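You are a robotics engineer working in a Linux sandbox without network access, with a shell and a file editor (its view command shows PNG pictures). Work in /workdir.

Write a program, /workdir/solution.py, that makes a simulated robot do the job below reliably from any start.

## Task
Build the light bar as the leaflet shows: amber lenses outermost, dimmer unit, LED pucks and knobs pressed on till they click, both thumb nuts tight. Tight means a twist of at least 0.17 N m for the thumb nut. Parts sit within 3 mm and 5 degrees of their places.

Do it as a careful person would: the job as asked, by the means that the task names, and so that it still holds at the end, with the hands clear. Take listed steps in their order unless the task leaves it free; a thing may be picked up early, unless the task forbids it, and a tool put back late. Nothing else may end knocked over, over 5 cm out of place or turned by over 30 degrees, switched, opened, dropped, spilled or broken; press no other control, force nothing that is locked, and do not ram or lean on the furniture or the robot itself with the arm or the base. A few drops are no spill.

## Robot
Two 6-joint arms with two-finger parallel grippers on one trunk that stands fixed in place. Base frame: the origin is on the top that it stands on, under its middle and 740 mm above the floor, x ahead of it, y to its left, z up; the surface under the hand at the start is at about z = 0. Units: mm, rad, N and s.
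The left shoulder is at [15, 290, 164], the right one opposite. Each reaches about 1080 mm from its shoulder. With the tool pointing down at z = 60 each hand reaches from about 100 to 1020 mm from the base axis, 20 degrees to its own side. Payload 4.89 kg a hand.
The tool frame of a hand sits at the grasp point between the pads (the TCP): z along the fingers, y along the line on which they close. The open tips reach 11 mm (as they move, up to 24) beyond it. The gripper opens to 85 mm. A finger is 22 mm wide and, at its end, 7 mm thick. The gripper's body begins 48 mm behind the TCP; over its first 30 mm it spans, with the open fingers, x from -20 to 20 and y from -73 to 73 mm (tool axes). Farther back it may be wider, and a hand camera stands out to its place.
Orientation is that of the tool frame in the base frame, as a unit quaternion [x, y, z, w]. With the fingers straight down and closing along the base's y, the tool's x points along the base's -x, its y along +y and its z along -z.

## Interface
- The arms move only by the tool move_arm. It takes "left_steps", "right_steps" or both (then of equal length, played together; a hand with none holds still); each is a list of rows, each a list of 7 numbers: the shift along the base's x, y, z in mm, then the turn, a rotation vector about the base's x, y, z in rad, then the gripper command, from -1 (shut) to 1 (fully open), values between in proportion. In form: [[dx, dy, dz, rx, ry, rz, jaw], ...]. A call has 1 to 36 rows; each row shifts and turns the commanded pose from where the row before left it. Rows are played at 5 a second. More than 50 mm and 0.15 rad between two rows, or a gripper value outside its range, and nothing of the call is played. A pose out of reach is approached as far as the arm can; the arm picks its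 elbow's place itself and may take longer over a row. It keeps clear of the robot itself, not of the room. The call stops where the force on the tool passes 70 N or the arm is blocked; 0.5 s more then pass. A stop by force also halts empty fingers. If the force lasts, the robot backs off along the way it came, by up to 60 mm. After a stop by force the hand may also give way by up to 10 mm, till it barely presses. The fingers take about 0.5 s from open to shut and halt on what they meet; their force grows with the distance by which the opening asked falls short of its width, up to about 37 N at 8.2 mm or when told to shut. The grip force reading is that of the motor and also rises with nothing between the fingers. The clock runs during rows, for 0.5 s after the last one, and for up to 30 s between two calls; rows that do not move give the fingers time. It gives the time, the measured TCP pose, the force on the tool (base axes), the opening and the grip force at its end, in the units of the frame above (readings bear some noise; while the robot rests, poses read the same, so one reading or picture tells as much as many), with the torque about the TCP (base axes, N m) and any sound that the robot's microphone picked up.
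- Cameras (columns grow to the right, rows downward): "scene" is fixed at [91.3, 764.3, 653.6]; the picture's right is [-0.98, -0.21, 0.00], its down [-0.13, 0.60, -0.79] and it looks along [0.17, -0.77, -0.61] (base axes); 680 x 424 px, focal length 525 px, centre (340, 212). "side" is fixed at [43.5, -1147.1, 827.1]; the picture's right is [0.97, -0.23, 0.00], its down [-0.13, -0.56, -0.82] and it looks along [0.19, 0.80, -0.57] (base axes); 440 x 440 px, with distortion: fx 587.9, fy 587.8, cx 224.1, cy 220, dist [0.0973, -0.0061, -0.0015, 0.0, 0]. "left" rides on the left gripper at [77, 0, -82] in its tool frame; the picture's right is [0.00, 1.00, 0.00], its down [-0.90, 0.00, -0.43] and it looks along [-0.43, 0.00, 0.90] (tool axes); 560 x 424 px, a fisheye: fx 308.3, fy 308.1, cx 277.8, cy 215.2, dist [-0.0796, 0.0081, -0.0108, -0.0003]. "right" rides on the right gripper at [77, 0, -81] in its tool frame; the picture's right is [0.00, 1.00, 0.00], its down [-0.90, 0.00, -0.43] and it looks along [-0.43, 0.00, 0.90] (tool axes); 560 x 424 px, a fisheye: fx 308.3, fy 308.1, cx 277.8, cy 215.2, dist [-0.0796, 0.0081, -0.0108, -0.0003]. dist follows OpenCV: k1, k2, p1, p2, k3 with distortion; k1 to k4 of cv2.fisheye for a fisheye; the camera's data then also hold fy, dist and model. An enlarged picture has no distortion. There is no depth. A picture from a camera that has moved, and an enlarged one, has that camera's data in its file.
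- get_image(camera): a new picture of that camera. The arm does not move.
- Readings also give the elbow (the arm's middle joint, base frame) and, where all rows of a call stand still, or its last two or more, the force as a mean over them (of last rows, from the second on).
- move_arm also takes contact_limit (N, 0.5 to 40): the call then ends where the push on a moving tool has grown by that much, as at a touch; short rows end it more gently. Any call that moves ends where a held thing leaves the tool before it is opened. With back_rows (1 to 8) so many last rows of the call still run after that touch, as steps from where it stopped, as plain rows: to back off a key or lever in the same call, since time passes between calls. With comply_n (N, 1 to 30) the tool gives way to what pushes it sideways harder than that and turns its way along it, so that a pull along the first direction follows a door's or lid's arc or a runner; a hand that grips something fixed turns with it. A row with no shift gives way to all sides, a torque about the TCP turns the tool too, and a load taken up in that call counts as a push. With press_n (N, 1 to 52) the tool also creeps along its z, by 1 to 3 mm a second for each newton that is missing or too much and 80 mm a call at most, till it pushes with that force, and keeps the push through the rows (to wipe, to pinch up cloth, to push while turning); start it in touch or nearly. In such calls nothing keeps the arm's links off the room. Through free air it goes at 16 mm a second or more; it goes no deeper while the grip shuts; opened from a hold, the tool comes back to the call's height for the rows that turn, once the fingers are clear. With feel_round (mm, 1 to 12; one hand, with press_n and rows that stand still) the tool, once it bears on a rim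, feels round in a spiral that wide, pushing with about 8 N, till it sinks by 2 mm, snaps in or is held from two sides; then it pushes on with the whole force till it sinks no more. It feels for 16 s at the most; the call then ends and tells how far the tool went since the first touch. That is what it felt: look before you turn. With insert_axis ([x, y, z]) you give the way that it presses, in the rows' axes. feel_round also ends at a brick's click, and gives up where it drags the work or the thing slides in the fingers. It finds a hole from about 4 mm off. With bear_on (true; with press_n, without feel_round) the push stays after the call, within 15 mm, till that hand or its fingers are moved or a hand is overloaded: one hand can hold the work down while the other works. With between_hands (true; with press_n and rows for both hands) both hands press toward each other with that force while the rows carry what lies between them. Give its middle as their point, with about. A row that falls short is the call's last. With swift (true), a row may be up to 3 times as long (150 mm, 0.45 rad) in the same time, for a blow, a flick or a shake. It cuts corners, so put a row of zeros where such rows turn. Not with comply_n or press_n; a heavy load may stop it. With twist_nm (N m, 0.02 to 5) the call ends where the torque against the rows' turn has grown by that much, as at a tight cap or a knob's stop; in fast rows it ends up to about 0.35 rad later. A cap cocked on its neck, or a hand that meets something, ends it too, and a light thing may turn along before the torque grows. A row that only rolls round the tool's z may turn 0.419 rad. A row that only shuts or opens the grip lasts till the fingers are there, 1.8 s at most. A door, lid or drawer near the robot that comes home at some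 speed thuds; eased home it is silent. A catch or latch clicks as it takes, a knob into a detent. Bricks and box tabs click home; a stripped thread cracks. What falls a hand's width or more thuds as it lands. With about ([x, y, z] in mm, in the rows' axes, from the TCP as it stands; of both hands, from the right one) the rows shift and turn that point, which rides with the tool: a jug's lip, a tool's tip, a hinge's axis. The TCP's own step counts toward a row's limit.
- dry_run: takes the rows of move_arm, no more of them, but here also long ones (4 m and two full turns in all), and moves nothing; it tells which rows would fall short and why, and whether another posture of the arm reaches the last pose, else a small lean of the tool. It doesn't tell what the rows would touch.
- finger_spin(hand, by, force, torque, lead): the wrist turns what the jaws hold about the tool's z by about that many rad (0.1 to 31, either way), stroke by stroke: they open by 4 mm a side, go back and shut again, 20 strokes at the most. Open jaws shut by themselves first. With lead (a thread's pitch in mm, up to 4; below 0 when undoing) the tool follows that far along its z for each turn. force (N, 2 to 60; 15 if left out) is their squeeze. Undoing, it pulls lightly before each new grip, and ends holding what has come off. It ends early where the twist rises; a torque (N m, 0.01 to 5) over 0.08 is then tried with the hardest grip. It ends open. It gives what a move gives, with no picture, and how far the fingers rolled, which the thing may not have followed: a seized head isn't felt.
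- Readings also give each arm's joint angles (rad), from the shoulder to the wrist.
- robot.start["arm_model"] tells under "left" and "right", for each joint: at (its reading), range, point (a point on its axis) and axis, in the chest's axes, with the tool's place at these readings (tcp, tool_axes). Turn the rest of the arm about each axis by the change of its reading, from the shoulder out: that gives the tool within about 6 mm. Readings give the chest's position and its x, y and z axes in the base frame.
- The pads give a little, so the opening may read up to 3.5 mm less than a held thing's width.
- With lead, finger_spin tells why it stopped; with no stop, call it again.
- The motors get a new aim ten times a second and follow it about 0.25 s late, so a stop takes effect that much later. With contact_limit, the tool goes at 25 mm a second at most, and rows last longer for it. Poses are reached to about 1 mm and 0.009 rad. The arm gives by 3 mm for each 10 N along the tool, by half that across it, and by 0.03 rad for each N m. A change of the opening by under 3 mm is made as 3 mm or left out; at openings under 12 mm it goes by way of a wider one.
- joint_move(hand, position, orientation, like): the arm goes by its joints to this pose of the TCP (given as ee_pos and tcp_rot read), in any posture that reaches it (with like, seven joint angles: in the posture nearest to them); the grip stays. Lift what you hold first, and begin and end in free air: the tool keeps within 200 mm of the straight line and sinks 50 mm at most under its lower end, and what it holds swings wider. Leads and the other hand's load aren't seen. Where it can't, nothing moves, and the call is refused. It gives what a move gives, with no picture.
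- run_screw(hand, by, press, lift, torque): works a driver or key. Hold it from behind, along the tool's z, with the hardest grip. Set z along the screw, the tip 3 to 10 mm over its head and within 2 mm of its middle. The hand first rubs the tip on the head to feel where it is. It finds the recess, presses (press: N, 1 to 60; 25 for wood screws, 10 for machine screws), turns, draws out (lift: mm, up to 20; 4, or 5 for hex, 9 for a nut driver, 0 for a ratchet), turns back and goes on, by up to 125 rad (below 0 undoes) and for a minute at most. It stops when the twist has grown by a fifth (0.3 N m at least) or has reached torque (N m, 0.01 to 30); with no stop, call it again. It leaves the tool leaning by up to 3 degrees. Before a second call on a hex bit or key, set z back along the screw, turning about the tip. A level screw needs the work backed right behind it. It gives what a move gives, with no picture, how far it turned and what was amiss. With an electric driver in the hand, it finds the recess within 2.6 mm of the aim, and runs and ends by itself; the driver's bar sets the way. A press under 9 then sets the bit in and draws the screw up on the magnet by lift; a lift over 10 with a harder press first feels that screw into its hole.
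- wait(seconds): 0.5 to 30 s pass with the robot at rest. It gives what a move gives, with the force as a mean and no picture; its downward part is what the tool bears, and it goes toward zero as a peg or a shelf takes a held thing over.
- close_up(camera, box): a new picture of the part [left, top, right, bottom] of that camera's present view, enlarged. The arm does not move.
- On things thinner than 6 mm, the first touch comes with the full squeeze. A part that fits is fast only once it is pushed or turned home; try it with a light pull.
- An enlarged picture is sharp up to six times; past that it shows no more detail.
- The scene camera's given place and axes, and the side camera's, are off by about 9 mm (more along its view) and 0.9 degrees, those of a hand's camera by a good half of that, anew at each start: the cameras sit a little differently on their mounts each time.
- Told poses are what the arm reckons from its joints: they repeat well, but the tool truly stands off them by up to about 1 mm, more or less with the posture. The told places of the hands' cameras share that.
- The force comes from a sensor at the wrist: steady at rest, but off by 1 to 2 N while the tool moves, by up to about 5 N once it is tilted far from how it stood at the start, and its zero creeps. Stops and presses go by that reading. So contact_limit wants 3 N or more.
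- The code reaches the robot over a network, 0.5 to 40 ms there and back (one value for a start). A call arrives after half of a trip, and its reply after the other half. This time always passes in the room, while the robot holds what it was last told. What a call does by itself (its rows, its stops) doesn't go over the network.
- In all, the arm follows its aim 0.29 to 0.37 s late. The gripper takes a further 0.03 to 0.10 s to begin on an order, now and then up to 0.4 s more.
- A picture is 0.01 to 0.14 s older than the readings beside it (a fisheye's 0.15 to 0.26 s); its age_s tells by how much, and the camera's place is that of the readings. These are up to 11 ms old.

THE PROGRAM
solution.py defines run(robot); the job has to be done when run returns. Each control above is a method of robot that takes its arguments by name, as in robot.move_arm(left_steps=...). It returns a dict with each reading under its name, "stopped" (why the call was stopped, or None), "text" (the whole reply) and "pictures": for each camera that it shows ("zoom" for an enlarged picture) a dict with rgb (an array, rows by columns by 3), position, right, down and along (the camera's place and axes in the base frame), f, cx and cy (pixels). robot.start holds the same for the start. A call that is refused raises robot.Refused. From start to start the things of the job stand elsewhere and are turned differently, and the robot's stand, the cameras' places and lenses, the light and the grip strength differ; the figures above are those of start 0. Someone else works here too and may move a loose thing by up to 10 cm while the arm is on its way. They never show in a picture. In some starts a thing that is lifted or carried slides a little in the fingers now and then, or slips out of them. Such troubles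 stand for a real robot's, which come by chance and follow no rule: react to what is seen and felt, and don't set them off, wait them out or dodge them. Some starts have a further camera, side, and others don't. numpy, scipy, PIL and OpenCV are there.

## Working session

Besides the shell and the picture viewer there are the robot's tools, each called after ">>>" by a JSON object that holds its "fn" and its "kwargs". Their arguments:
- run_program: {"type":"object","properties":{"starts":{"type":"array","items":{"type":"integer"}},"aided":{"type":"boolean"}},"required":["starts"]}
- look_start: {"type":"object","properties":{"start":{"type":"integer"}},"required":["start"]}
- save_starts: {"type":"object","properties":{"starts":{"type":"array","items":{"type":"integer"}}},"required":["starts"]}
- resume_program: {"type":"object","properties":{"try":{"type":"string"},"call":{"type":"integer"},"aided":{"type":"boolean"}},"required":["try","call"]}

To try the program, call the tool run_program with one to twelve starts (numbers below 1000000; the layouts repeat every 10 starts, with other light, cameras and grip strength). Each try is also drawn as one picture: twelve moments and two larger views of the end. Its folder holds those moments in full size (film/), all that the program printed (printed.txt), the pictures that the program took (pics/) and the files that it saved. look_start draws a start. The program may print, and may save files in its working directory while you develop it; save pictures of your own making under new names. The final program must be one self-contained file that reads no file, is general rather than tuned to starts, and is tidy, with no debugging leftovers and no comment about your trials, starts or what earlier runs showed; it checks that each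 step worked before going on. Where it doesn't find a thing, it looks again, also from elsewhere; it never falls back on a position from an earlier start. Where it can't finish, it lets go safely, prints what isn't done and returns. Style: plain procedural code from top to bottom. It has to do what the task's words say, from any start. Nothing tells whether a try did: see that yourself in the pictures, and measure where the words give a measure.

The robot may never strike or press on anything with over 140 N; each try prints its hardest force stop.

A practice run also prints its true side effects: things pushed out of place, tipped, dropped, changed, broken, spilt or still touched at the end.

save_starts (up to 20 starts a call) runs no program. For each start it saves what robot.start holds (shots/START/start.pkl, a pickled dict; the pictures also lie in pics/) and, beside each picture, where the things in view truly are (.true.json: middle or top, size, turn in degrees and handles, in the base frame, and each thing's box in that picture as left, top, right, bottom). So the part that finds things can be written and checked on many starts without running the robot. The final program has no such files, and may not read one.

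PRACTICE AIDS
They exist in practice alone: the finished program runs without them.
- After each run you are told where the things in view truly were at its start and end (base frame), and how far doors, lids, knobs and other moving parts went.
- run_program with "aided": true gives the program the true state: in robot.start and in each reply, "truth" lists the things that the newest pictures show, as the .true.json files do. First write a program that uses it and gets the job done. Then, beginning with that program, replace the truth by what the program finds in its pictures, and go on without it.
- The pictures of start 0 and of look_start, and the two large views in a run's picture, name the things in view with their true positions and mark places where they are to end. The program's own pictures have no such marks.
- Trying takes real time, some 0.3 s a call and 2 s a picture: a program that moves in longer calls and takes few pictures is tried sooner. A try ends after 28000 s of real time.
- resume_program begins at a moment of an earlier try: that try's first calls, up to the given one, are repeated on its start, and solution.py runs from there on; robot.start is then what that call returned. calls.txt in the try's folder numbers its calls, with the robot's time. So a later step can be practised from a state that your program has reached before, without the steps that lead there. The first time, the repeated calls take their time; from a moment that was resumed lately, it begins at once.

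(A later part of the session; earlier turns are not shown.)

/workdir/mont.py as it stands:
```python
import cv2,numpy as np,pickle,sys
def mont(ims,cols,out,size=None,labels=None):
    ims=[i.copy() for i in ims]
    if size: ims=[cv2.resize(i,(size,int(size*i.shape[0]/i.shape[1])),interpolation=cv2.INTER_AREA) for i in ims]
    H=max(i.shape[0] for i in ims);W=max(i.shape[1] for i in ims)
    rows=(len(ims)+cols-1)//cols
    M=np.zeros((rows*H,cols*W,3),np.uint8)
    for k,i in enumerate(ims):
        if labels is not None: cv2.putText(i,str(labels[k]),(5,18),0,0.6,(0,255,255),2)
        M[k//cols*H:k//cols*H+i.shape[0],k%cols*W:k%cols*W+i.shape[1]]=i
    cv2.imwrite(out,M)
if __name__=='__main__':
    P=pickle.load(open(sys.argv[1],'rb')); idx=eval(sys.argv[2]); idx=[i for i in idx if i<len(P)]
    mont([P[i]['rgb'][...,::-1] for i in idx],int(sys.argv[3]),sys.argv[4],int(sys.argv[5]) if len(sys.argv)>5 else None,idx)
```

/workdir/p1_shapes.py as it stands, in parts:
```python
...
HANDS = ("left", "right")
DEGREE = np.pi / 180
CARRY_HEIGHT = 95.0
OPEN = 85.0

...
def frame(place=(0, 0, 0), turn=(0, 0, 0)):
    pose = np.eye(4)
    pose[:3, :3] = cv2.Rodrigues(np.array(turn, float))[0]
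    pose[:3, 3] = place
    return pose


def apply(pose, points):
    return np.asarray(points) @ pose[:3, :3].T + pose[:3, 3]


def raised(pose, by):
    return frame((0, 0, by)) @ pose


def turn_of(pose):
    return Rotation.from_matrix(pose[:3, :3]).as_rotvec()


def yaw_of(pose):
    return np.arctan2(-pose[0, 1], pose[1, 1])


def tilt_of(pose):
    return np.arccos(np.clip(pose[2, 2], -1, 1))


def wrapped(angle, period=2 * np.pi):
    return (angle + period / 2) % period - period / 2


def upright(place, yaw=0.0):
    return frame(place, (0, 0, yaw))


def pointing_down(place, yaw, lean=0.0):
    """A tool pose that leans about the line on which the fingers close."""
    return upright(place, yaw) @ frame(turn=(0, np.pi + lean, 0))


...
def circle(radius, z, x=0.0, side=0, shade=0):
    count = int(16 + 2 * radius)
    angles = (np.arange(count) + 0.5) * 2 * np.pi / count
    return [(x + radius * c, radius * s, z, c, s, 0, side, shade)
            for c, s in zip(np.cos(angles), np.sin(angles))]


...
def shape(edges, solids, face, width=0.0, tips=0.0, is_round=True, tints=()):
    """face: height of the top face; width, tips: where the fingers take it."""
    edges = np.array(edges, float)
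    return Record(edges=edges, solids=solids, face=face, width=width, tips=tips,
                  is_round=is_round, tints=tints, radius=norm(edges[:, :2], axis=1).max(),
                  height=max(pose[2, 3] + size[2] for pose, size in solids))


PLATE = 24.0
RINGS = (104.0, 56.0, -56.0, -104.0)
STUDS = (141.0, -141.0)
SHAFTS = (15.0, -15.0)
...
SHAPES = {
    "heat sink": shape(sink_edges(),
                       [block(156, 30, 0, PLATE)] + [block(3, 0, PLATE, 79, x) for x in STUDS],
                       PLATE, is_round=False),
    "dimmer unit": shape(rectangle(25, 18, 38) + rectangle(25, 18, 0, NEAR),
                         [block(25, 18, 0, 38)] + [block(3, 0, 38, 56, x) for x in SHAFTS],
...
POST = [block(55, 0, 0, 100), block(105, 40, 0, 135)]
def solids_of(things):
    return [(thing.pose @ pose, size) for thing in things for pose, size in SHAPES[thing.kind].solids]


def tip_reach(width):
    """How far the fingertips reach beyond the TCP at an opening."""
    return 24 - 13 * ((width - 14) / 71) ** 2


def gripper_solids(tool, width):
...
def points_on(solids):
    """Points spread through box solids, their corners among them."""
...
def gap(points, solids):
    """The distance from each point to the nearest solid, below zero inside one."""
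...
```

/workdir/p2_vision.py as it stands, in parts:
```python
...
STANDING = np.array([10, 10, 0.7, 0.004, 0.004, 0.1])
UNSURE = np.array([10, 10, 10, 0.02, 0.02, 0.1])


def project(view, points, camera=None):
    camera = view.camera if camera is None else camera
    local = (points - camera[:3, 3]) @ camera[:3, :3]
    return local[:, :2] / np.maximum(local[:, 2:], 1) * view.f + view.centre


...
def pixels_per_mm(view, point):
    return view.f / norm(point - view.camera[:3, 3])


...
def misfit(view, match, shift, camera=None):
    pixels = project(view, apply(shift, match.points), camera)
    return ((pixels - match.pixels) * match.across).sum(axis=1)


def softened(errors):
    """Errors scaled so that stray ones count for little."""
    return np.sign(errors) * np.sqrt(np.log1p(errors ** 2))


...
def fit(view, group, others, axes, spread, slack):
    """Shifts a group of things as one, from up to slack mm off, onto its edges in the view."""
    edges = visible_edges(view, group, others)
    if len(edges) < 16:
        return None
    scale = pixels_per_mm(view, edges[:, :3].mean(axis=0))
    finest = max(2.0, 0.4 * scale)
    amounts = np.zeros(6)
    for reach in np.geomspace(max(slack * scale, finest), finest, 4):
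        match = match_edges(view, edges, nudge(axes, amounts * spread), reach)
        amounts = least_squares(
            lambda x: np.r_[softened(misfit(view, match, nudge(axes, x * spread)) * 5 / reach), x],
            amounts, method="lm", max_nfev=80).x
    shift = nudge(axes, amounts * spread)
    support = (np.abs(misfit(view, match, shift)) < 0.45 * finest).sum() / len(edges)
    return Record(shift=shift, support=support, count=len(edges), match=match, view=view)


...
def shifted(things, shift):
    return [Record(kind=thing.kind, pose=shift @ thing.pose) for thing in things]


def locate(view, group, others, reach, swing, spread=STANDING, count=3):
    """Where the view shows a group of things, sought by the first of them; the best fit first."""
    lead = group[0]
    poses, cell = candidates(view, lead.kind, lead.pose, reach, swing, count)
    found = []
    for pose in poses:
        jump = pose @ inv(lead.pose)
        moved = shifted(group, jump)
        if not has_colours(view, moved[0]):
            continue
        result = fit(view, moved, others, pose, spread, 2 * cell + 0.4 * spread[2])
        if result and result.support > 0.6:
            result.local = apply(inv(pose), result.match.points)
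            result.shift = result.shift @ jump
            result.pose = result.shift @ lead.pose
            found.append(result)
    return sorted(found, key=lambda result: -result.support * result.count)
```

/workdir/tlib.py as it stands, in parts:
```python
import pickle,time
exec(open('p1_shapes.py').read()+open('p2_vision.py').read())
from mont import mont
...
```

```bash
cd /workdir && python3 - <<'EOF'
s=open('p2_vision.py').read()
s=s.replace("""        result = fit(view, moved, others, pose, spread, 2 * cell + 0.4 * spread[2])
""","""        result = fit(view, moved, others, pose, spread, 2 * cell + 0.4 * spread[2])
""")
s=s.replace("""    scale = pixels_per_mm(view, edges[:, :3].mean(axis=0))
""","""    if SHAPES[group[0].kind].is_round:
        spread = spread * (1, 1, 1, 1, 1, 0)
    scale = pixels_per_mm(view, edges[:, :3].mean(axis=0))
""")
s=s.replace("""UNSURE = np.array([10, 10, 10, 0.02, 0.02, 0.1])
""","""UNSURE = np.array([10, 10, 10, 0.02, 0.02, 0.1])
ASKEW = np.array([3, 3, 3, 0.1, 0.1, 0.1])
GRIPPED = np.array([3, 1, 3, 0.005, 0.1, 0.005])
""")
open('p2_vision.py','w').write(s)
EOF
cat > p3_motion.py <<'EOF'
# ---------------------------------------------------------------- moving

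def reading(job, hand, name):
    return job.reply[f"{hand}_{name}"]


def tool_pose(job, hand):
    return frame(reading(job, hand, "ee_pos"), Rotation.from_quat(reading(job, hand, "tcp_rot")).as_rotvec())


def rows_through(job, hand, poses, step, turn_step):
    rows, start = [], tool_pose(job, hand)
    for pose in poses:
        change = np.r_[pose[:3, 3] - start[:3, 3], turn_of(pose @ inv(start))]
        count = int(max(norm(change[:3]) / step, norm(change[3:]) / turn_step)) + 1
        rows += [(change / count).tolist() + [job.jaw[hand]]] * count
        start = pose
    return rows


def play(job, hand, rows, **options):
    """Plays rows; True if nothing stopped them."""
    for first in range(0, len(rows), 36):
        job.reply = job.robot.move_arm(**{f"{hand}_steps": rows[first:first + 36]}, **options)
        if job.reply["stopped"]:
            return False
    return True


def move(job, hand, poses, step=30.0, **options):
    return play(job, hand, rows_through(job, hand, poses, step, 0.12), **options)


def stand_still(job, hand, count, **options):
    return play(job, hand, [[0.0] * 6 + [job.jaw[hand]]] * count, **options)


def open_to(job, hand, width):
    job.jaw[hand] = float(np.clip(2 * width / OPEN - 1, -1, 1))
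    stand_still(job, hand, 3)
    return reading(job, hand, "gripper_width")


def bearing(job, hand, pose):
    """The direction from the arm's foot to a pose."""
    x, y = pose[:2, 3] - job.foot[hand]
    return np.arctan2(y, x)


def arc_to(job, hand, goal):
    """Poses on the way round the arm's foot, with the wrist turning inside its range."""
    ends = (tool_pose(job, hand), goal)
    polar = np.array([(norm(end[:2, 3] - job.foot[hand]), bearing(job, hand, end), end[2, 3],
                       wrapped(yaw_of(end) - bearing(job, hand, end))) for end in ends])
    swing = polar[1, 1] + polar[1, 3] - polar[0, 1] - polar[0, 3]
    lean = turn_of(upright((0, 0, 0), -swing) @ goal @ inv(ends[0]))
    poses = []
    for share in np.linspace(0, 1, 7)[1:]:
        radius, angle, z, _ = polar[0] + share * (polar[1] - polar[0])
        pose = upright((0, 0, 0), share * swing) @ frame(turn=share * lean) @ ends[0]
        pose[:3, 3] = (*(job.foot[hand] + radius * np.array([np.cos(angle), np.sin(angle)])), z)
        poses.append(pose)
    return poses


def is_at(job, hand, goal, tolerance):
    return norm(tool_pose(job, hand)[:3, 3] - goal[:3, 3]) < tolerance


def travel(job, hand, goal):
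    return move(job, hand, arc_to(job, hand, goal)) and is_at(job, hand, goal, 5)


def can_reach(job, hand, above, goal):
    """Whether the arm gets to a goal by way of a pose above it, with a little to spare."""
    inward = upright((0, 0, 0), bearing(job, hand, goal))[:3, 0] * -5
    poses = arc_to(job, hand, above) + [goal, frame(inward) @ goal]
    reply = job.robot.dry_run(**{f"{hand}_steps": rows_through(job, hand, poses, 1000, 3)})
    return "would fall short" not in reply["text"]


def align(job, hand, goal):
    """Moves to a goal close by, as exactly as the joints' steps allow."""
    for _ in range(5):
        move(job, hand, [goal])
        tool = tool_pose(job, hand)
        if norm(tool[:2, 3] - goal[:2, 3]) < 0.45 and norm(turn_of(tool @ inv(goal))) < 0.006:
            break
    return is_at(job, hand, goal, 1.5)


def rise(job, hand):
    """Lifts the fingertips, and what they hold, above everything on the table."""
    tool = tool_pose(job, hand)
    lowest = tool[2, 3] - 28
    if job.held and job.held.hand == hand:
        lowest = (tool @ job.held.grip)[2, 3]
    if lowest < CARRY_HEIGHT - 3:
        move(job, hand, [raised(tool, 6)], 3)
        return move(job, hand, [raised(tool, CARRY_HEIGHT - lowest)], 20)
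    return True


def side_of(hand):
    return 1 if hand == "left" else -1


def park(job, hand):
    goal = pointing_down((340, 400 * side_of(hand), 340), 0, 10 * DEGREE)
    if not is_at(job, hand, goal, 10):
        rise(job, hand)
        travel(job, hand, goal)


def make_room(job, hand):
    park(job, HANDS[hand == "left"])


def clearance(job, tool, width, point):
    """The gripper's distance from all things but those at a point."""
    solids = [solid for solid in job.fixed + solids_of(job.bar + job.loose)
              if gap(point[None], [solid])[0] > 1.5]
    return gap(points_on(gripper_solids(tool, width)), solids).min()


def roomiest(job, hand, options, width, point):
    """Of pairs of a tool pose and a cost, the roomy, cheap and reachable pose."""
    ranked = []
    for tool, cost in options:
        room = clearance(job, tool, width, point)
        twist = abs(wrapped(yaw_of(tool) - bearing(job, hand, tool) + 0.25 * side_of(hand)))
        if room > 1.5 and twist < 2.6:
            ranked.append((cost + twist + 0.5 * max(0, 8 - room), tool))
    for _, tool in sorted(ranked, key=lambda entry: entry[0]):
        if can_reach(job, hand, raised(tool, CARRY_HEIGHT - point[2]), tool):
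            return tool
    return None


# ---------------------------------------------------------------- looking

def camera_pose(picture):
    axes = np.c_[picture["right"], picture["down"], picture["along"]]
    return frame(picture["position"], Rotation.from_matrix(axes).as_rotvec())


def take_view(job, hand, point, radius):
    """An enlarged picture of what lies within radius of a point."""
    job.reply = job.robot.wait(seconds=0.5)
    lens_data = job.robot.start["pictures"][hand]
    tool = tool_pose(job, hand)
    x, y, z = apply(inv(tool @ job.camera_in_tool[hand] @ job.mount[hand]), point)
    off_axis = np.arctan2(np.hypot(x, y), z)
    bent = off_axis * (1 + lens_data["dist"][0] * off_axis ** 2)
    middle = np.array([x, y]) / max(np.hypot(x, y), 1e-6) * bent * lens_data["f"]
    half = np.clip(lens_data["f"] * np.arctan(radius / norm((x, y, z))), 47, 170)
    size = np.array(lens_data["rgb"].shape[1::-1])
    middle = np.clip(middle + (lens_data["cx"], lens_data["cy"]), half, size - half)
    box = [int(value) for value in (*(middle - half), *(middle + half))]
    picture = job.robot.close_up(camera=hand, box=box)["pictures"]["zoom"]
    image = cv2.GaussianBlur(picture["rgb"].astype(np.float32), (0, 0), 0.8)
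    told = camera_pose(picture)
    return Record(image=image, told=told, camera=told @ job.mount[hand], f=picture["f"],
                  centre=np.array([picture["cx"], picture["cy"]]) - 0.5,
                  noise=1 + 2 * np.median(norm(np.diff(image, axis=1), axis=2)),
                  gripper=gripper_solids(tool, reading(job, hand, "gripper_width")))


def view_from(job, hand, point, yaw, lean, distance, radius):
    """Aims the hand's camera at a point and takes a view."""
    camera = pointing_down((0, 0, 0), yaw, lean) @ job.camera_in_tool[hand]
    travel(job, hand, pointing_down(point - distance * camera[:3, 2] - camera[:3, 3], yaw, lean))
    return take_view(job, hand, point, radius)


def overview(job, hand, x, y):
    """A wide view of the table round a spot."""
    make_room(job, hand)
    travel(job, hand, pointing_down((x + 70, y, 350), 0, 10 * DEGREE))
    return take_view(job, hand, (x, y, 0), 240)


def find_sink(job):
    for hand, x, y in (("left", 290, 60), ("right", 290, -60), ("left", 350, 250), ("right", 350, -250)):
        guess = Record(kind="heat sink", pose=upright((x, y, 0), np.pi / 2))
        found = locate(overview(job, hand, x, y), [guess], [], 260, np.pi / 2, UNSURE)
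        if found:
            job.bar = [Record(kind="heat sink", pose=upright((*found[0].pose[:2, 3], 0), yaw_of(found[0].pose)))]
            return True
    return False


def calibrate(job, hand):
    """Finds how the camera sits on its mount, from views of the heat sink from several sides."""
    make_room(job, hand)
    sink = job.bar[0]
    results = []
    for twist, lean in ((0, 35), (70, 0), (0, 0), (-70, 0), (-70, 30)):
        yaw = bearing(job, hand, sink.pose) - twist * DEGREE * side_of(hand)
        view = view_from(job, hand, apply(sink.pose, (0, 0, PLATE)), yaw, lean * DEGREE, 250, 120)
        results += locate(view, [sink], [], 30, 0.06, UNSURE)[:1]

    def errors(x):
        pose, mount = sink.pose @ frame(x[:3], x[3:6] / 100), frame(x[6:9], x[9:] / 100)
        return np.concatenate([misfit(r.view, Record(**{**vars(r.match), "points": r.local}),
                                      pose, r.view.told @ mount) for r in results])

    if len(results) < 4:
        return False
    x = np.zeros(12)
    for scale in (10, 2, 0.5):
        x = least_squares(lambda x: np.r_[softened(errors(x) / scale), x / 10], x, method="lm").x
    if np.median(np.abs(errors(x))) > 0.6:
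        return False
    sink.pose = sink.pose @ frame(x[:3], x[3:6] / 100)
    job.mount[hand] = frame(x[6:9], x[9:] / 100)
    return True


def survey(job):
    """Lists the loose parts anew, from wide views of the whole bench."""
    job.loose = []
    found = []
    for hand in HANDS:
        for y in (400 * side_of(hand), 130 * side_of(hand)):
            view = overview(job, hand, 300, y)
            for kind, model in SHAPES.items():
                if kind != "heat sink":
                    guess = Record(kind=kind, pose=upright((300, y, 0 if kind == "cover" else TRAY_FLOOR), np.pi / 2))
                    results = locate(view, [guess], job.bar, 240, np.pi / 2, count=10 if model.is_round else 2)
                    found += [(result.support * result.count, kind, result.pose) for result in results]
    for _, kind, pose in sorted(found, key=lambda entry: -entry[0]):
        if gap(apply(pose, [(0, 0, 5)]), solids_of(job.bar + job.loose))[0] > 5:
            job.loose.append(Record(kind=kind, pose=upright(pose[:3, 3], yaw_of(pose))))


def held_things(job):
    if not job.held:
        return []
    return [Record(kind=job.held.kind, pose=tool_pose(job, job.held.hand) @ job.held.grip)]


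def look_at_bar(job, hand, point, extra=()):
    """Measures anew where the bar stands; gives the view, or None if the bar isn't there."""
    view = take_view(job, hand, point, 85)
    others = job.loose + held_things(job) + list(extra)
    result = fit(view, job.bar, others, upright(point), STANDING, 2.5)
    if not result or result.support < 0.6:
        return None
    job.bar = shifted(job.bar, result.shift)
    return view


def look_at_held(job):
    """Measures anew how the part sits in the fingers; False if it isn't seen there."""
    held = job.held
    model = SHAPES[held.kind]
    part = held_things(job)[0]
    if held.kind == "cover":
        middle, radius = apply(tool_pose(job, held.hand), (45, 0, -5)), 65
    else:
        middle, radius = apply(part.pose, (0, 0, model.face / 2)), np.hypot(model.radius, model.face / 2) + 6
    view = take_view(job, held.hand, middle, radius)
    tool = tool_pose(job, held.hand)
    part = held_things(job)[0]
    axes = part.pose @ upright((0, 0, model.tips + 7), yaw_of(inv(part.pose) @ tool))
    result = fit(view, [part], [], axes, GRIPPED, 1.5)
    if not result or result.support < 0.6:
        return False
    held.grip = inv(tool) @ result.shift @ part.pose
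    return True


EOF
cat > p4_task.py <<'EOF'
# ---------------------------------------------------------------- taking a part

def grip_width(part, tool):
    lengthwise = part.kind == "dimmer unit" and abs(part.pose[:3, 0] @ tool[:3, 1]) > 0.7
    return 50.0 if lengthwise else SHAPES[part.kind].width


def grasp_pose(part, yaw, lean):
    """The tool pose that sets the lowest corner of the fingertips at the part's gripping height."""
    tool = pointing_down(part.pose[:3, 3] + (0, 0, SHAPES[part.kind].tips + 14), yaw, lean)
    depth = (14 - 11 * np.sin(lean)) / np.cos(lean)
    return tool @ frame((0, 0, depth - tip_reach(grip_width(part, tool))))


def plan_grasp(job, hand, part):
    """The most upright grasp that has room and that the arm reaches, as yaw and lean."""
    step = 15 if SHAPES[part.kind].is_round else 180 if part.kind == "cover" else 90
    yaws = yaw_of(part.pose) + np.arange(0, 360, step) * DEGREE
    for lean in np.arange(0, 46, 7.5) * DEGREE:
        tools = [grasp_pose(part, yaw, lean) for yaw in yaws]
        width = max(grip_width(part, tool) for tool in tools) + 12
        tool = roomiest(job, hand, [(tool, 0) for tool in tools], width, part.pose[:3, 3])
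        if tool is not None:
            return yaw_of(tool) - yaw_of(part.pose), lean
    return None


def look_at_part(job, hand, part):
    """Measures anew where a loose part stands; False if it isn't there."""
    model = SHAPES[part.kind]
    view = take_view(job, hand, apply(part.pose, (0, 0, model.face)), min(model.radius + 25, 110))
    others = [thing for thing in job.bar + job.loose if thing is not part]
    found = locate(view, [part], others, 8, 0.1)
    if found:
        part.pose = upright(found[0].pose[:3, 3], yaw_of(part.pose if model.is_round else found[0].pose))
    return bool(found)


def pick(job, part):
    """Takes a loose part up to the carrying height; True if it is in the hand."""
    hand = "left" if part.pose[1, 3] > 0 else "right"
    make_room(job, hand)
    plan = plan_grasp(job, hand, part)
    if plan is None:
        return False
    goal = grasp_pose(part, yaw_of(part.pose) + plan[0], plan[1])
    width = grip_width(part, goal)
    job.jaw[hand] = 2 * (width + 12) / OPEN - 1
    if not travel(job, hand, raised(goal, CARRY_HEIGHT - part.pose[2, 3])) or not look_at_part(job, hand, part):
        return False
    goal = grasp_pose(part, yaw_of(part.pose) + plan[0], plan[1])
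    near = raised(goal, SHAPES[part.kind].face - SHAPES[part.kind].tips + 5)
    down = (move(job, hand, [raised(goal, CARRY_HEIGHT - part.pose[2, 3])])
            and move(job, hand, [near], 5, contact_limit=6) and align(job, hand, near)
            and move(job, hand, [goal], 2.5, contact_limit=4))
    if down and abs(open_to(job, hand, 0) - width + 1.5) < 3.5:
        job.loose.remove(part)
        job.held = Record(kind=part.kind, hand=hand, grip=inv(tool_pose(job, hand)) @ part.pose)
        look_at_held(job)
        return rise(job, hand)
    open_to(job, hand, width + 12)
    rise(job, hand)
    return False


# ---------------------------------------------------------------- fitting a part

def seat_of(job, step):
    """Where a step's part belongs, on the thing that takes it."""
    place = apply(job.bar[0].pose, (step.x, 0, step.z))
    bearers = [thing.pose for thing in job.bar if thing.kind == step.on]
    bearer = min(bearers, key=lambda pose: norm(pose[:2, 3] - place[:2]))
    along = 0 if SHAPES[step.on].is_round else round(apply(inv(bearer), place)[0] / step.x) * step.x if step.x else 0
    return upright((*apply(bearer, (along, 0, SHAPES[step.on].face))[:2], place[2]), yaw_of(job.bar[0].pose))


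def placing_pose(job, step, spin):
    return seat_of(job, step) @ upright((0, 0, 0), spin) @ inv(job.held.grip)


def plan_placing(job, step):
    """The turn of the held part on its seat that leaves the gripper most room."""
    model, seat = SHAPES[step.kind], seat_of(job, step)
    part = held_things(job)[0]
    options = []
    for spin in np.arange(0, 360, 15 if model.is_round else 180) * DEGREE:
        turned = 0 if model.is_round else abs(wrapped(yaw_of(seat) + spin - yaw_of(part.pose)))
        options.append((placing_pose(job, step, spin), 3 * turned))
    width = reading(job, job.held.hand, "gripper_width") + 12
    tool = roomiest(job, job.held.hand, options, width, seat[:3, 3])
    return None if tool is None else yaw_of(inv(seat) @ tool @ job.held.grip)


def lower_onto_seat(job, step):
    """Sets the held part on its seat; gives how high above its place it came to rest."""
    hand = job.held.hand
    spin = plan_placing(job, step)
    if spin is None:
        return None
    seat = seat_of(job, step)
    above = CARRY_HEIGHT - seat[2, 3]
    if step.kind == "cover":
        aside = seat[:3, 1] * np.sign(seat[0, 1]) * 100
        travel(job, hand, frame(aside) @ raised(placing_pose(job, step, spin), above))
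    else:
        travel(job, hand, raised(placing_pose(job, step, spin), above))
    if not look_at_bar(job, hand, seat[:3, 3]) or not look_at_held(job):
        return None
    move(job, hand, [raised(placing_pose(job, step, spin), above)])
    move(job, hand, [raised(placing_pose(job, step, spin), step.entry + 4)], 5, contact_limit=6)
    if not look_at_held(job):
        return None
    goal = placing_pose(job, step, spin)
    align(job, hand, raised(goal, step.entry + 3))
    move(job, hand, [raised(tool_pose(job, hand), -step.entry - 7)], 1.0, contact_limit=4)
    return tool_pose(job, hand)[2, 3] - goal[2, 3]


def let_go(job):
    hand = job.held.hand
    part = held_things(job)[0]
    open_to(job, hand, reading(job, hand, "gripper_width") + 12)
    job.held = None
    rise(job, hand)
    return part


def press_home(job, hand, step):
    """Pushes a part straight down with the fingertips; True if it clicks."""
    seat = seat_of(job, step)
    width = 14 if step.kind == "dimmer unit" else 0
    top = apply(seat, (0, 0, SHAPES[step.kind].face + 2 + tip_reach(width)))
    options = [(pointing_down(top, yaw_of(seat) + turn), 0) for turn in (0, np.pi)]
    goal = roomiest(job, hand, options, width, seat[:3, 3])
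    if goal is None:
        return False
    open_to(job, hand, width)
    travel(job, hand, raised(goal, max(CARRY_HEIGHT + 28 - goal[2, 3], 15)))
    move(job, hand, [raised(goal, 9)], 5, contact_limit=6)
    align(job, hand, raised(goal, 8))
    move(job, hand, [raised(goal, -5)], 1.0, contact_limit=4)
    stand_still(job, hand, 12, press_n=34)
    clicked = "click" in job.reply["text"]
    rise(job, hand)
    return clicked


def tighten(job):
    hand = job.held.hand
    for _ in range(4):
        job.reply = job.robot.finger_spin(hand=hand, by=31, force=20, torque=0.25, lead=1.0)
    return True


def inspect(job, hand, step):
    """Looks at a part that was just fitted, and adds it to the bar."""
    open_to(job, hand, OPEN)
    seat = seat_of(job, step)
    part = Record(kind=step.kind, pose=seat)
    view = look_at_bar(job, hand, apply(seat, (0, 0, SHAPES[step.kind].face / 2)), [part])
    part.pose = seat_of(job, step)
    result = view and fit(view, [part], job.bar if step.kind != "cover" else [], part.pose, ASKEW, 2.0)
    job.bar.append(part)
    return True


def install(job, step):
    for _ in range(2):
        parts = [thing for thing in job.loose if thing.kind == step.kind]
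        if not parts or not pick(job, parts[0]):
            survey(job)
            continue
        hand = job.held.hand
        height = lower_onto_seat(job, step)
        if height is None:
            return False
        if step.kind == "thumb nut":
            tighten(job)
        let_go(job)
        if step.clicks:
            press_home(job, hand, step)
        return inspect(job, hand, step)
    return False


def leaflet_steps():
    """Each part in the leaflet's order: what takes it, its place on the bar, and the height over
    that place at which it begins to go in."""
    table = [("dimmer unit", "heat sink", (0.0,), PLATE, 5, True),
             ("LED puck", "heat sink", RINGS, PLATE, 4, True),
             ("reflector cup", "heat sink", RINGS, PLATE, 5, False),
             ("amber lens", "reflector cup", RINGS[::3], PLATE + 29.5, 5, False),
             ("opal lens", "reflector cup", RINGS[1:3], PLATE + 29.5, 5, False),
             ("spacer sleeve", "heat sink", STUDS, PLATE, 55, False),
             ("cover", "heat sink", (0.0,), PLATE, 12, False),
             ("thumb nut", "heat sink", STUDS, PLATE + 46, 9, False),
             ("knob", "dimmer unit", SHAFTS, PLATE + 47, 9, True)]
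    return [Record(kind=kind, on=on, x=x, z=z, entry=entry, clicks=clicks)
            for kind, on, places, z, entry, clicks in table for x in places]


def new_job(robot):
    start = robot.start
    job = Record(robot=robot, reply=start, bar=[], loose=[], fixed=list(POST), held=None,
                 jaw={}, foot={}, mount={}, camera_in_tool={})
    for hand in HANDS:
        job.jaw[hand] = 1.0
        job.foot[hand] = np.array(start["arm_model"][hand]["point"][0][:2]) + start["chest position"][:2]
        job.mount[hand] = np.eye(4)
        job.camera_in_tool[hand] = inv(tool_pose(job, hand)) @ camera_pose(start["pictures"][hand])
    return job


def run(robot):
    job = new_job(robot)
    for hand in HANDS:
        park(job, hand)
    if find_sink(job) and all(calibrate(job, hand) for hand in HANDS):
        survey(job)
        for step in leaflet_steps():
            if not install(job, step):
                print("Not done:", step.kind)
                break
    for hand in HANDS:
        park(job, hand)
EOF
sed -i 's/^OPEN = 85.0/OPEN = 85.0\nTRAY_FLOOR = 4.4/' p1_shapes.py
cat > dev.py <<'EOF'


# ======== development harness ========
import pickle as _pk, time as _t, traceback as _tb, re as _re
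np.set_printoptions(precision=2, suppress=True, linewidth=220)
_D = Record(views=[], n=0, depth=0, job=None, fits=[], dry=0)
def _p6(T): return np.r_[T[:3, 3], yaw_of(T) / DEGREE, tilt_of(T) / DEGREE].round(2).tolist()
def _fmt(a):
    if isinstance(a, np.ndarray) and a.shape == (4, 4): return str(_p6(a))
    if isinstance(a, np.ndarray): return str(a.round(2).tolist()) if a.size < 8 else '..'
    if isinstance(a, Record):
        if hasattr(a, 'image'): return 'v%d' % a.id
        if hasattr(a, 'robot'): return ''
        if hasattr(a, 'entry'): return f'{a.kind}@{a.x}'
        if hasattr(a, 'pose') and hasattr(a, 'kind'): return f'{a.kind}{_p6(a.pose)}'
        return 'R'
    if isinstance(a, (list, tuple)): return '(' + ','.join(_fmt(x) for x in a[:4]) + ')'
    if isinstance(a, (float, np.floating)): return '%.2f' % a
    return str(a)
def _log(*a): print('  ' * _D.depth + ' '.join(str(x) for x in a), flush=True)
class _Proxy:
    def __init__(s, r): s.r = r; s.start = r.start; s.Refused = r.Refused
    def __getattr__(s, name):
        f = getattr(s.r, name)
        def g(**kw):
            r = f(**kw); _D.n += 1
            if name == 'close_up': _D.pic = r['pictures']['zoom']; return r
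            if name == 'dry_run': _D.dry += 1; _D.lastdry = r['text']; return r
            extra = [l for l in r['text'].split('\n') if not _re.match(r'(time|left_|right_|chest|left joints|right joints)', l)]
            h = kw.get('hand') or ('left' if 'left_steps' in kw else 'right' if 'right_steps' in kw else None)
            if h and (_VERBOSE or extra or name != 'move_arm'):
                o = {k: v for k, v in kw.items() if not k.endswith('_steps') and k != 'hand'}
                _log(f'#{_D.n} t{r["time"]}', name[:4], h[0], len(kw.get(h + '_steps', [])), o or '', r[h + '_ee_pos'], 'F', r[h + '_contact_force'], 'T', r[h + '_ft_torque'], 'w', r[h + '_gripper_width'], '|'.join(extra))
            elif extra: _log(f'#{_D.n}', name, '|'.join(extra))
            return r
        return g
def _wrap(name):
    f = globals().get(name)
    if f is None: return
    def g(*a, **k):
        _log('>', name, *[_fmt(x) for x in a], f'#{_D.n}'); _D.depth += 1
        try: r = f(*a, **k)
        finally: _D.depth -= 1
        j = _D.job
        more = ''
        if name == 'calibrate': more = (j.mount[a[1]][:3, 3], turn_of(j.mount[a[1]]) * 1000, _p6(j.bar[0].pose))
        if name == 'survey': more = [(t.kind[:5], t.pose[:3, 3].round(1).tolist()) for t in j.loose]
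        if name == 'look_at_held' and j.held: more = (j.held.grip[:3, 3], np.degrees(np.arcsin(j.held.grip[:2, 2])))
        if name == 'look_at_bar': more = _p6(j.bar[0].pose)
        if name in ('align',): T = tool_pose(j, a[1]); more = (T[:3, 3] - a[2][:3, 3], turn_of(T @ inv(a[2])) * 1000)
        _log('<', name, _fmt(r), more)
        return r
    globals()[name] = g
_take_view, _fit, _new_job, _run = take_view, fit, new_job, run
def take_view(job, hand, *a):
    v = _take_view(job, hand, *a); v.id = len(_D.views)
    d = dict(vars(v)); del d['image']; d['png'] = cv2.imencode('.jpg', _D.pic['rgb'][..., ::-1], [cv2.IMWRITE_JPEG_QUALITY, 97])[1]; d['hand'] = hand; d['call'] = _D.n; d['tool'] = tool_pose(job, hand)
    d['bar'] = [(t.kind, t.pose.copy()) for t in job.bar]; d['loose'] = [(t.kind, t.pose.copy()) for t in job.loose]; d['held'] = job.held and (job.held.kind, job.held.grip.copy())
    import sys; d['by'] = sys._getframe(1).f_code.co_name
    _D.views.append(d); return v
def fit(view, group, others, axes, spread, slack):
    r = _fit(view, group, others, axes, spread, slack)
    if r:
        d = inv(axes) @ r.shift @ axes
        _D.fits.append((view.id, [(t.kind, r.shift @ t.pose) for t in group], r.support, r.count, project(view, apply(r.shift, r.match.points)), r.match.pixels))
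        if _D.views[view.id]['by'] != 'overview': _log('fit v%d' % view.id, group[0].kind, len(group), 'sup %.2f/%d' % (r.support, r.count), d[:3, 3], turn_of(d) / DEGREE, 'res %.2f' % np.median(abs(misfit(view, r.match, r.shift))) if len(r.match.points) else '')
    elif _D.views[view.id]['by'] != 'overview': _log('fit v%d' % view.id, group[0].kind, 'None')
    return r
def new_job(robot):
    _D.job = _new_job(robot); return _D.job
for _n in _TRACE.split(): _wrap(_n)
def run(robot):
    t = _t.time()
    try: _run(_Proxy(robot))
    except Exception: _tb.print_exc(file=__import__('sys').stdout)
    _pk.dump((_D.views, _D.fits), open('views.pkl', 'wb'))
    print('END calls', _D.n, 'dry', _D.dry, 'views', len(_D.views), 'real', round(_t.time() - t), 'bar', len(_D.job.bar))
EOF
cat > build.sh <<'EOF'
#!/bin/bash
# usage: build.sh [final|verbose|quiet] [extra file]
cd /workdir
cat p1_shapes.py p2_vision.py p3_motion.py p4_task.py > main.py
if [ "$1" = final ]; then cp main.py solution.py; else
{ cat main.py; [ -n "$2" ] && cat $2; echo; echo "_VERBOSE = $([ "$1" = verbose ] && echo True || echo False)"; echo "_TRACE = '$(cat trace.txt | tr '\n' ' ')'"; cat dev.py; } > solution.py; fi
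python3 -m py_compile solution.py && wc -l main.py
EOF
echo "install pick plan_grasp plan_placing lower_onto_seat look_at_held look_at_bar look_at_part align press_home tighten inspect calibrate survey find_sink" > trace.txt
cat > show.py <<'EOF'
import sys,pickle,glob,cv2,numpy as np
from mont import mont
d=glob.glob(f'runs/{int(sys.argv[1]):03d}_*')[0]
V,F=pickle.load(open(d+'/views.pkl','rb'))
idx=[i for i in eval(sys.argv[2]) if i<len(V)]; cols=int(sys.argv[3]) if len(sys.argv)>3 else 4; size=int(sys.argv[4]) if len(sys.argv)>4 else 480
ims=[]
for i in idx:
    im=cv2.imdecode(V[i]['png'],1)
    if len(sys.argv)<=5:
      for vid,g,sup,n,a,b in F:
        if vid==i and (sup>0.6 or V[i]['by']!='overview'):
            for p,q in zip(a,b):
                ok=np.hypot(*(p-q))<2.5
                cv2.circle(im,tuple(int(round(x*16)) for x in p),22,(0,255,0) if ok else (0,0,255),-1,cv2.LINE_AA,4)
    ims.append(im)
mont(ims,cols,'v/a.png',size,[f"{i} {V[i]['by']}" for i in idx])
EOF
chmod +x build.sh; ./build.sh verbose
```

```text
883 main.py
```

>>> {"fn": "run_program", "kwargs": {"starts": [0]}}

```text
start 0: the program ran to its end; ended at 1494 s after 1121 calls; force stops 0; side effects: none; picture: runs/012_start0/film.png
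truly, at the start (base frame, mm): heat sink middle [225.0, -32.0, 40.0], turned -97.0 degrees; reflector cup middle [286.0, 355.0, 21.0], turned -85.0 degrees; amber lens middle [225.0, -285.0, 13.0], turned -97.0 degrees; reflector cup middle [358.0, 363.0, 21.0], turned -85.0 degrees; opal lens middle [287.0, -368.0, 13.0], turned -97.0 degrees; reflector cup middle [362.0, 291.0, 21.0], turned -85.0 degrees; opal lens middle [214.0, -357.0, 13.0], turned -97.0 degrees; reflector cup middle [371.0, 218.0, 21.0], turned -85.0 degrees; amber lens middle [298.0, -293.0, 13.0], turned -97.0 degrees; light bar cover middle [354.0, -39.0, 23.0], turned -77.0 degrees; spacer sleeve middle [205.0, -432.0, 25.0], turned -97.0 degrees; spacer sleeve middle [264.0, -440.0, 25.0], turned -97.0 degrees; dimmer unit middle [211.0, 345.0, 32.0], turned -82.0 degrees; led puck middle [215.0, 267.0, 10.0], turned -85.0 degrees; led puck middle [224.0, 204.0, 10.0], turned -85.0 degrees; led puck middle [292.0, 207.0, 10.0], turned -85.0 degrees
truly, at the end (base frame, mm): heat sink middle [222.0, -32.0, 40.0], turned -97.0 degrees; reflector cup middle [229.0, 23.0, 41.0], turned -138.0 degrees; amber lens middle [208.0, -135.0, 61.0], turned -89.0 degrees; reflector cup middle [208.0, -136.0, 41.0], turned -137.0 degrees; opal lens middle [228.0, 23.0, 61.0], turned -44.0 degrees; reflector cup middle [214.0, -88.0, 41.0], turned -123.0 degrees; opal lens middle [214.0, -88.0, 61.0], turned -29.0 degrees; reflector cup middle [235.0, 71.0, 41.0], turned -123.0 degrees; amber lens middle [235.0, 70.0, 61.0], turned -60.0 degrees; light bar cover middle [222.0, -33.0, 47.0], turned -98.0 degrees; spacer sleeve middle [240.0, 107.0, 45.0], turned 1.0 degrees; spacer sleeve middle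 [204.0, -172.0, 45.0], turned -30.0 degrees; dimmer unit middle [222.0, -32.0, 52.0], turned -97.0 degrees; led puck middle [235.0, 71.0, 30.0], turned -138.0 degrees; led puck middle [229.0, 23.0, 30.0], turned -123.0 degrees; led puck middle [209.0, -136.0, 30.0], turned -108.0 degrees
1.7] T [0.0, -0.05, 0.0] w 29.6 
  > press_home  right knob@-15.0 #1102
    #1104 t1469.7 move r 3  [218.6, -48.9, 123.4] F [-0.4, -0.2, -1.8] T [0.02, -0.03, 0.0] w 0.0 
    #1105 t1471.5 move r 6  [220.8, -48.0, 125.2] F [-0.8, 0.4, -1.6] T [-0.06, -0.1, 0.0] w 0.0 
    #1106 t1472.6 move r 2 {'contact_limit': 6} [219.9, -48.4, 119.4] F [-0.1, 0.0, -1.3] T [0.0, -0.01, 0.01] w 0.0 
    > align  right [220.29, -48.57, 117.99, 82.63, 180.0] #1106
      #1107 t1473.5 move r 1  [220.9, -48.9, 117.0] F [-0.6, 0.1, -1.5] T [0.0, -0.08, 0.01] w 0.0 
      #1108 t1474.3 move r 1  [220.1, -49.2, 118.3] F [-0.2, 0.1, -1.8] T [-0.02, -0.02, 0.0] w 0.0 
      #1109 t1475.2 move r 1  [219.5, -47.9, 118.4] F [-0.3, -0.3, -1.5] T [0.04, -0.03, 0.0] w 0.0 
      #1110 t1476.1 move r 1  [221.1, -48.8, 117.9] F [-0.4, 0.0, -1.2] T [0.0, -0.04, 0.01] w 0.0 
      #1111 t1476.9 move r 1  [220.1, -48.3, 118.0] F [-0.2, -0.3, -1.3] T [0.04, -0.02, 0.0] w 0.0 
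    < align True (array([-0.19,  0.27,  0.01]), array([ 4.14, -1.68, -0.13]))
    #1112 t1479.5 move r 14 {'contact_limit': 4} [220.5, -48.6, 110.9] F [-0.3, -0.2, -0.8] T [0.01, -0.03, 0.02] w 0.0 stopped in row 10 (right hand): the force on the tool changed by as much as was asked; the commanded pose now lies on the row's line, as far along as the tool got
    #1113 t1482.6 move r 12 {'press_n': 34} [220.9, -47.6, 109.3] F [-2.6, -6.4, 33.8] T [-0.13, 0.1, 0.02] w 0.0 heard: snap
    #1114 t1483.9 move r 3  [220.8, -47.7, 109.5] F [-1.2, -0.9, 18.4] T [-0.01, 0.0, 0.02] w 0.0 
    #1115 t1484.7 move r 1  [220.2, -48.0, 115.6] F [-0.4, -0.1, -1.9] T [0.0, -0.04, 0.01] w 0.0 
  < press_home False 
  > inspect  right knob@-15.0 #1115
    #1116 t1486.6 move r 3  [220.3, -48.0, 115.6] F [-0.1, -0.1, -2.2] T [0.0, -0.01, 0.01] w 85.1 
    > look_at_bar  right [220.29, -48.57, 77.5] (knob[220.29, -48.57, 70.5, 82.63, 0.0]) #1116
      fit v139 heat sink 20 sup 0.80/173 [ 0.17 -0.32  0.05] [ 0.01 -0.1   0.02] res 0.12
    < look_at_bar v139 [223.28, -34.67, -0.56, 82.65, 1.15]
    fit v139 knob 1 sup 0.88/49 [-0.68 -0.38  4.59] [-0.53 -6.69 -0.  ] res 0.12
  < inspect True 
< install True 
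#1119 t1489.1 move r 3  [220.1, -48.0, 121.5] F [-0.4, -0.2, -2.0] T [0.02, -0.05, -0.02] w 85.1 
#1120 t1490.0 move r 1  [220.7, -48.7, 123.4] F [-0.3, -0.4, -1.5] T [0.05, -0.03, -0.01] w 85.1 
#1121 t1494.2 move r 18  [340.1, -399.4, 338.8] F [-0.5, 0.2, -2.1] T [-0.05, 0.02, 0.02] w 85.1 
END calls 1121 dry 278 views 140 real 851 bar 21
```

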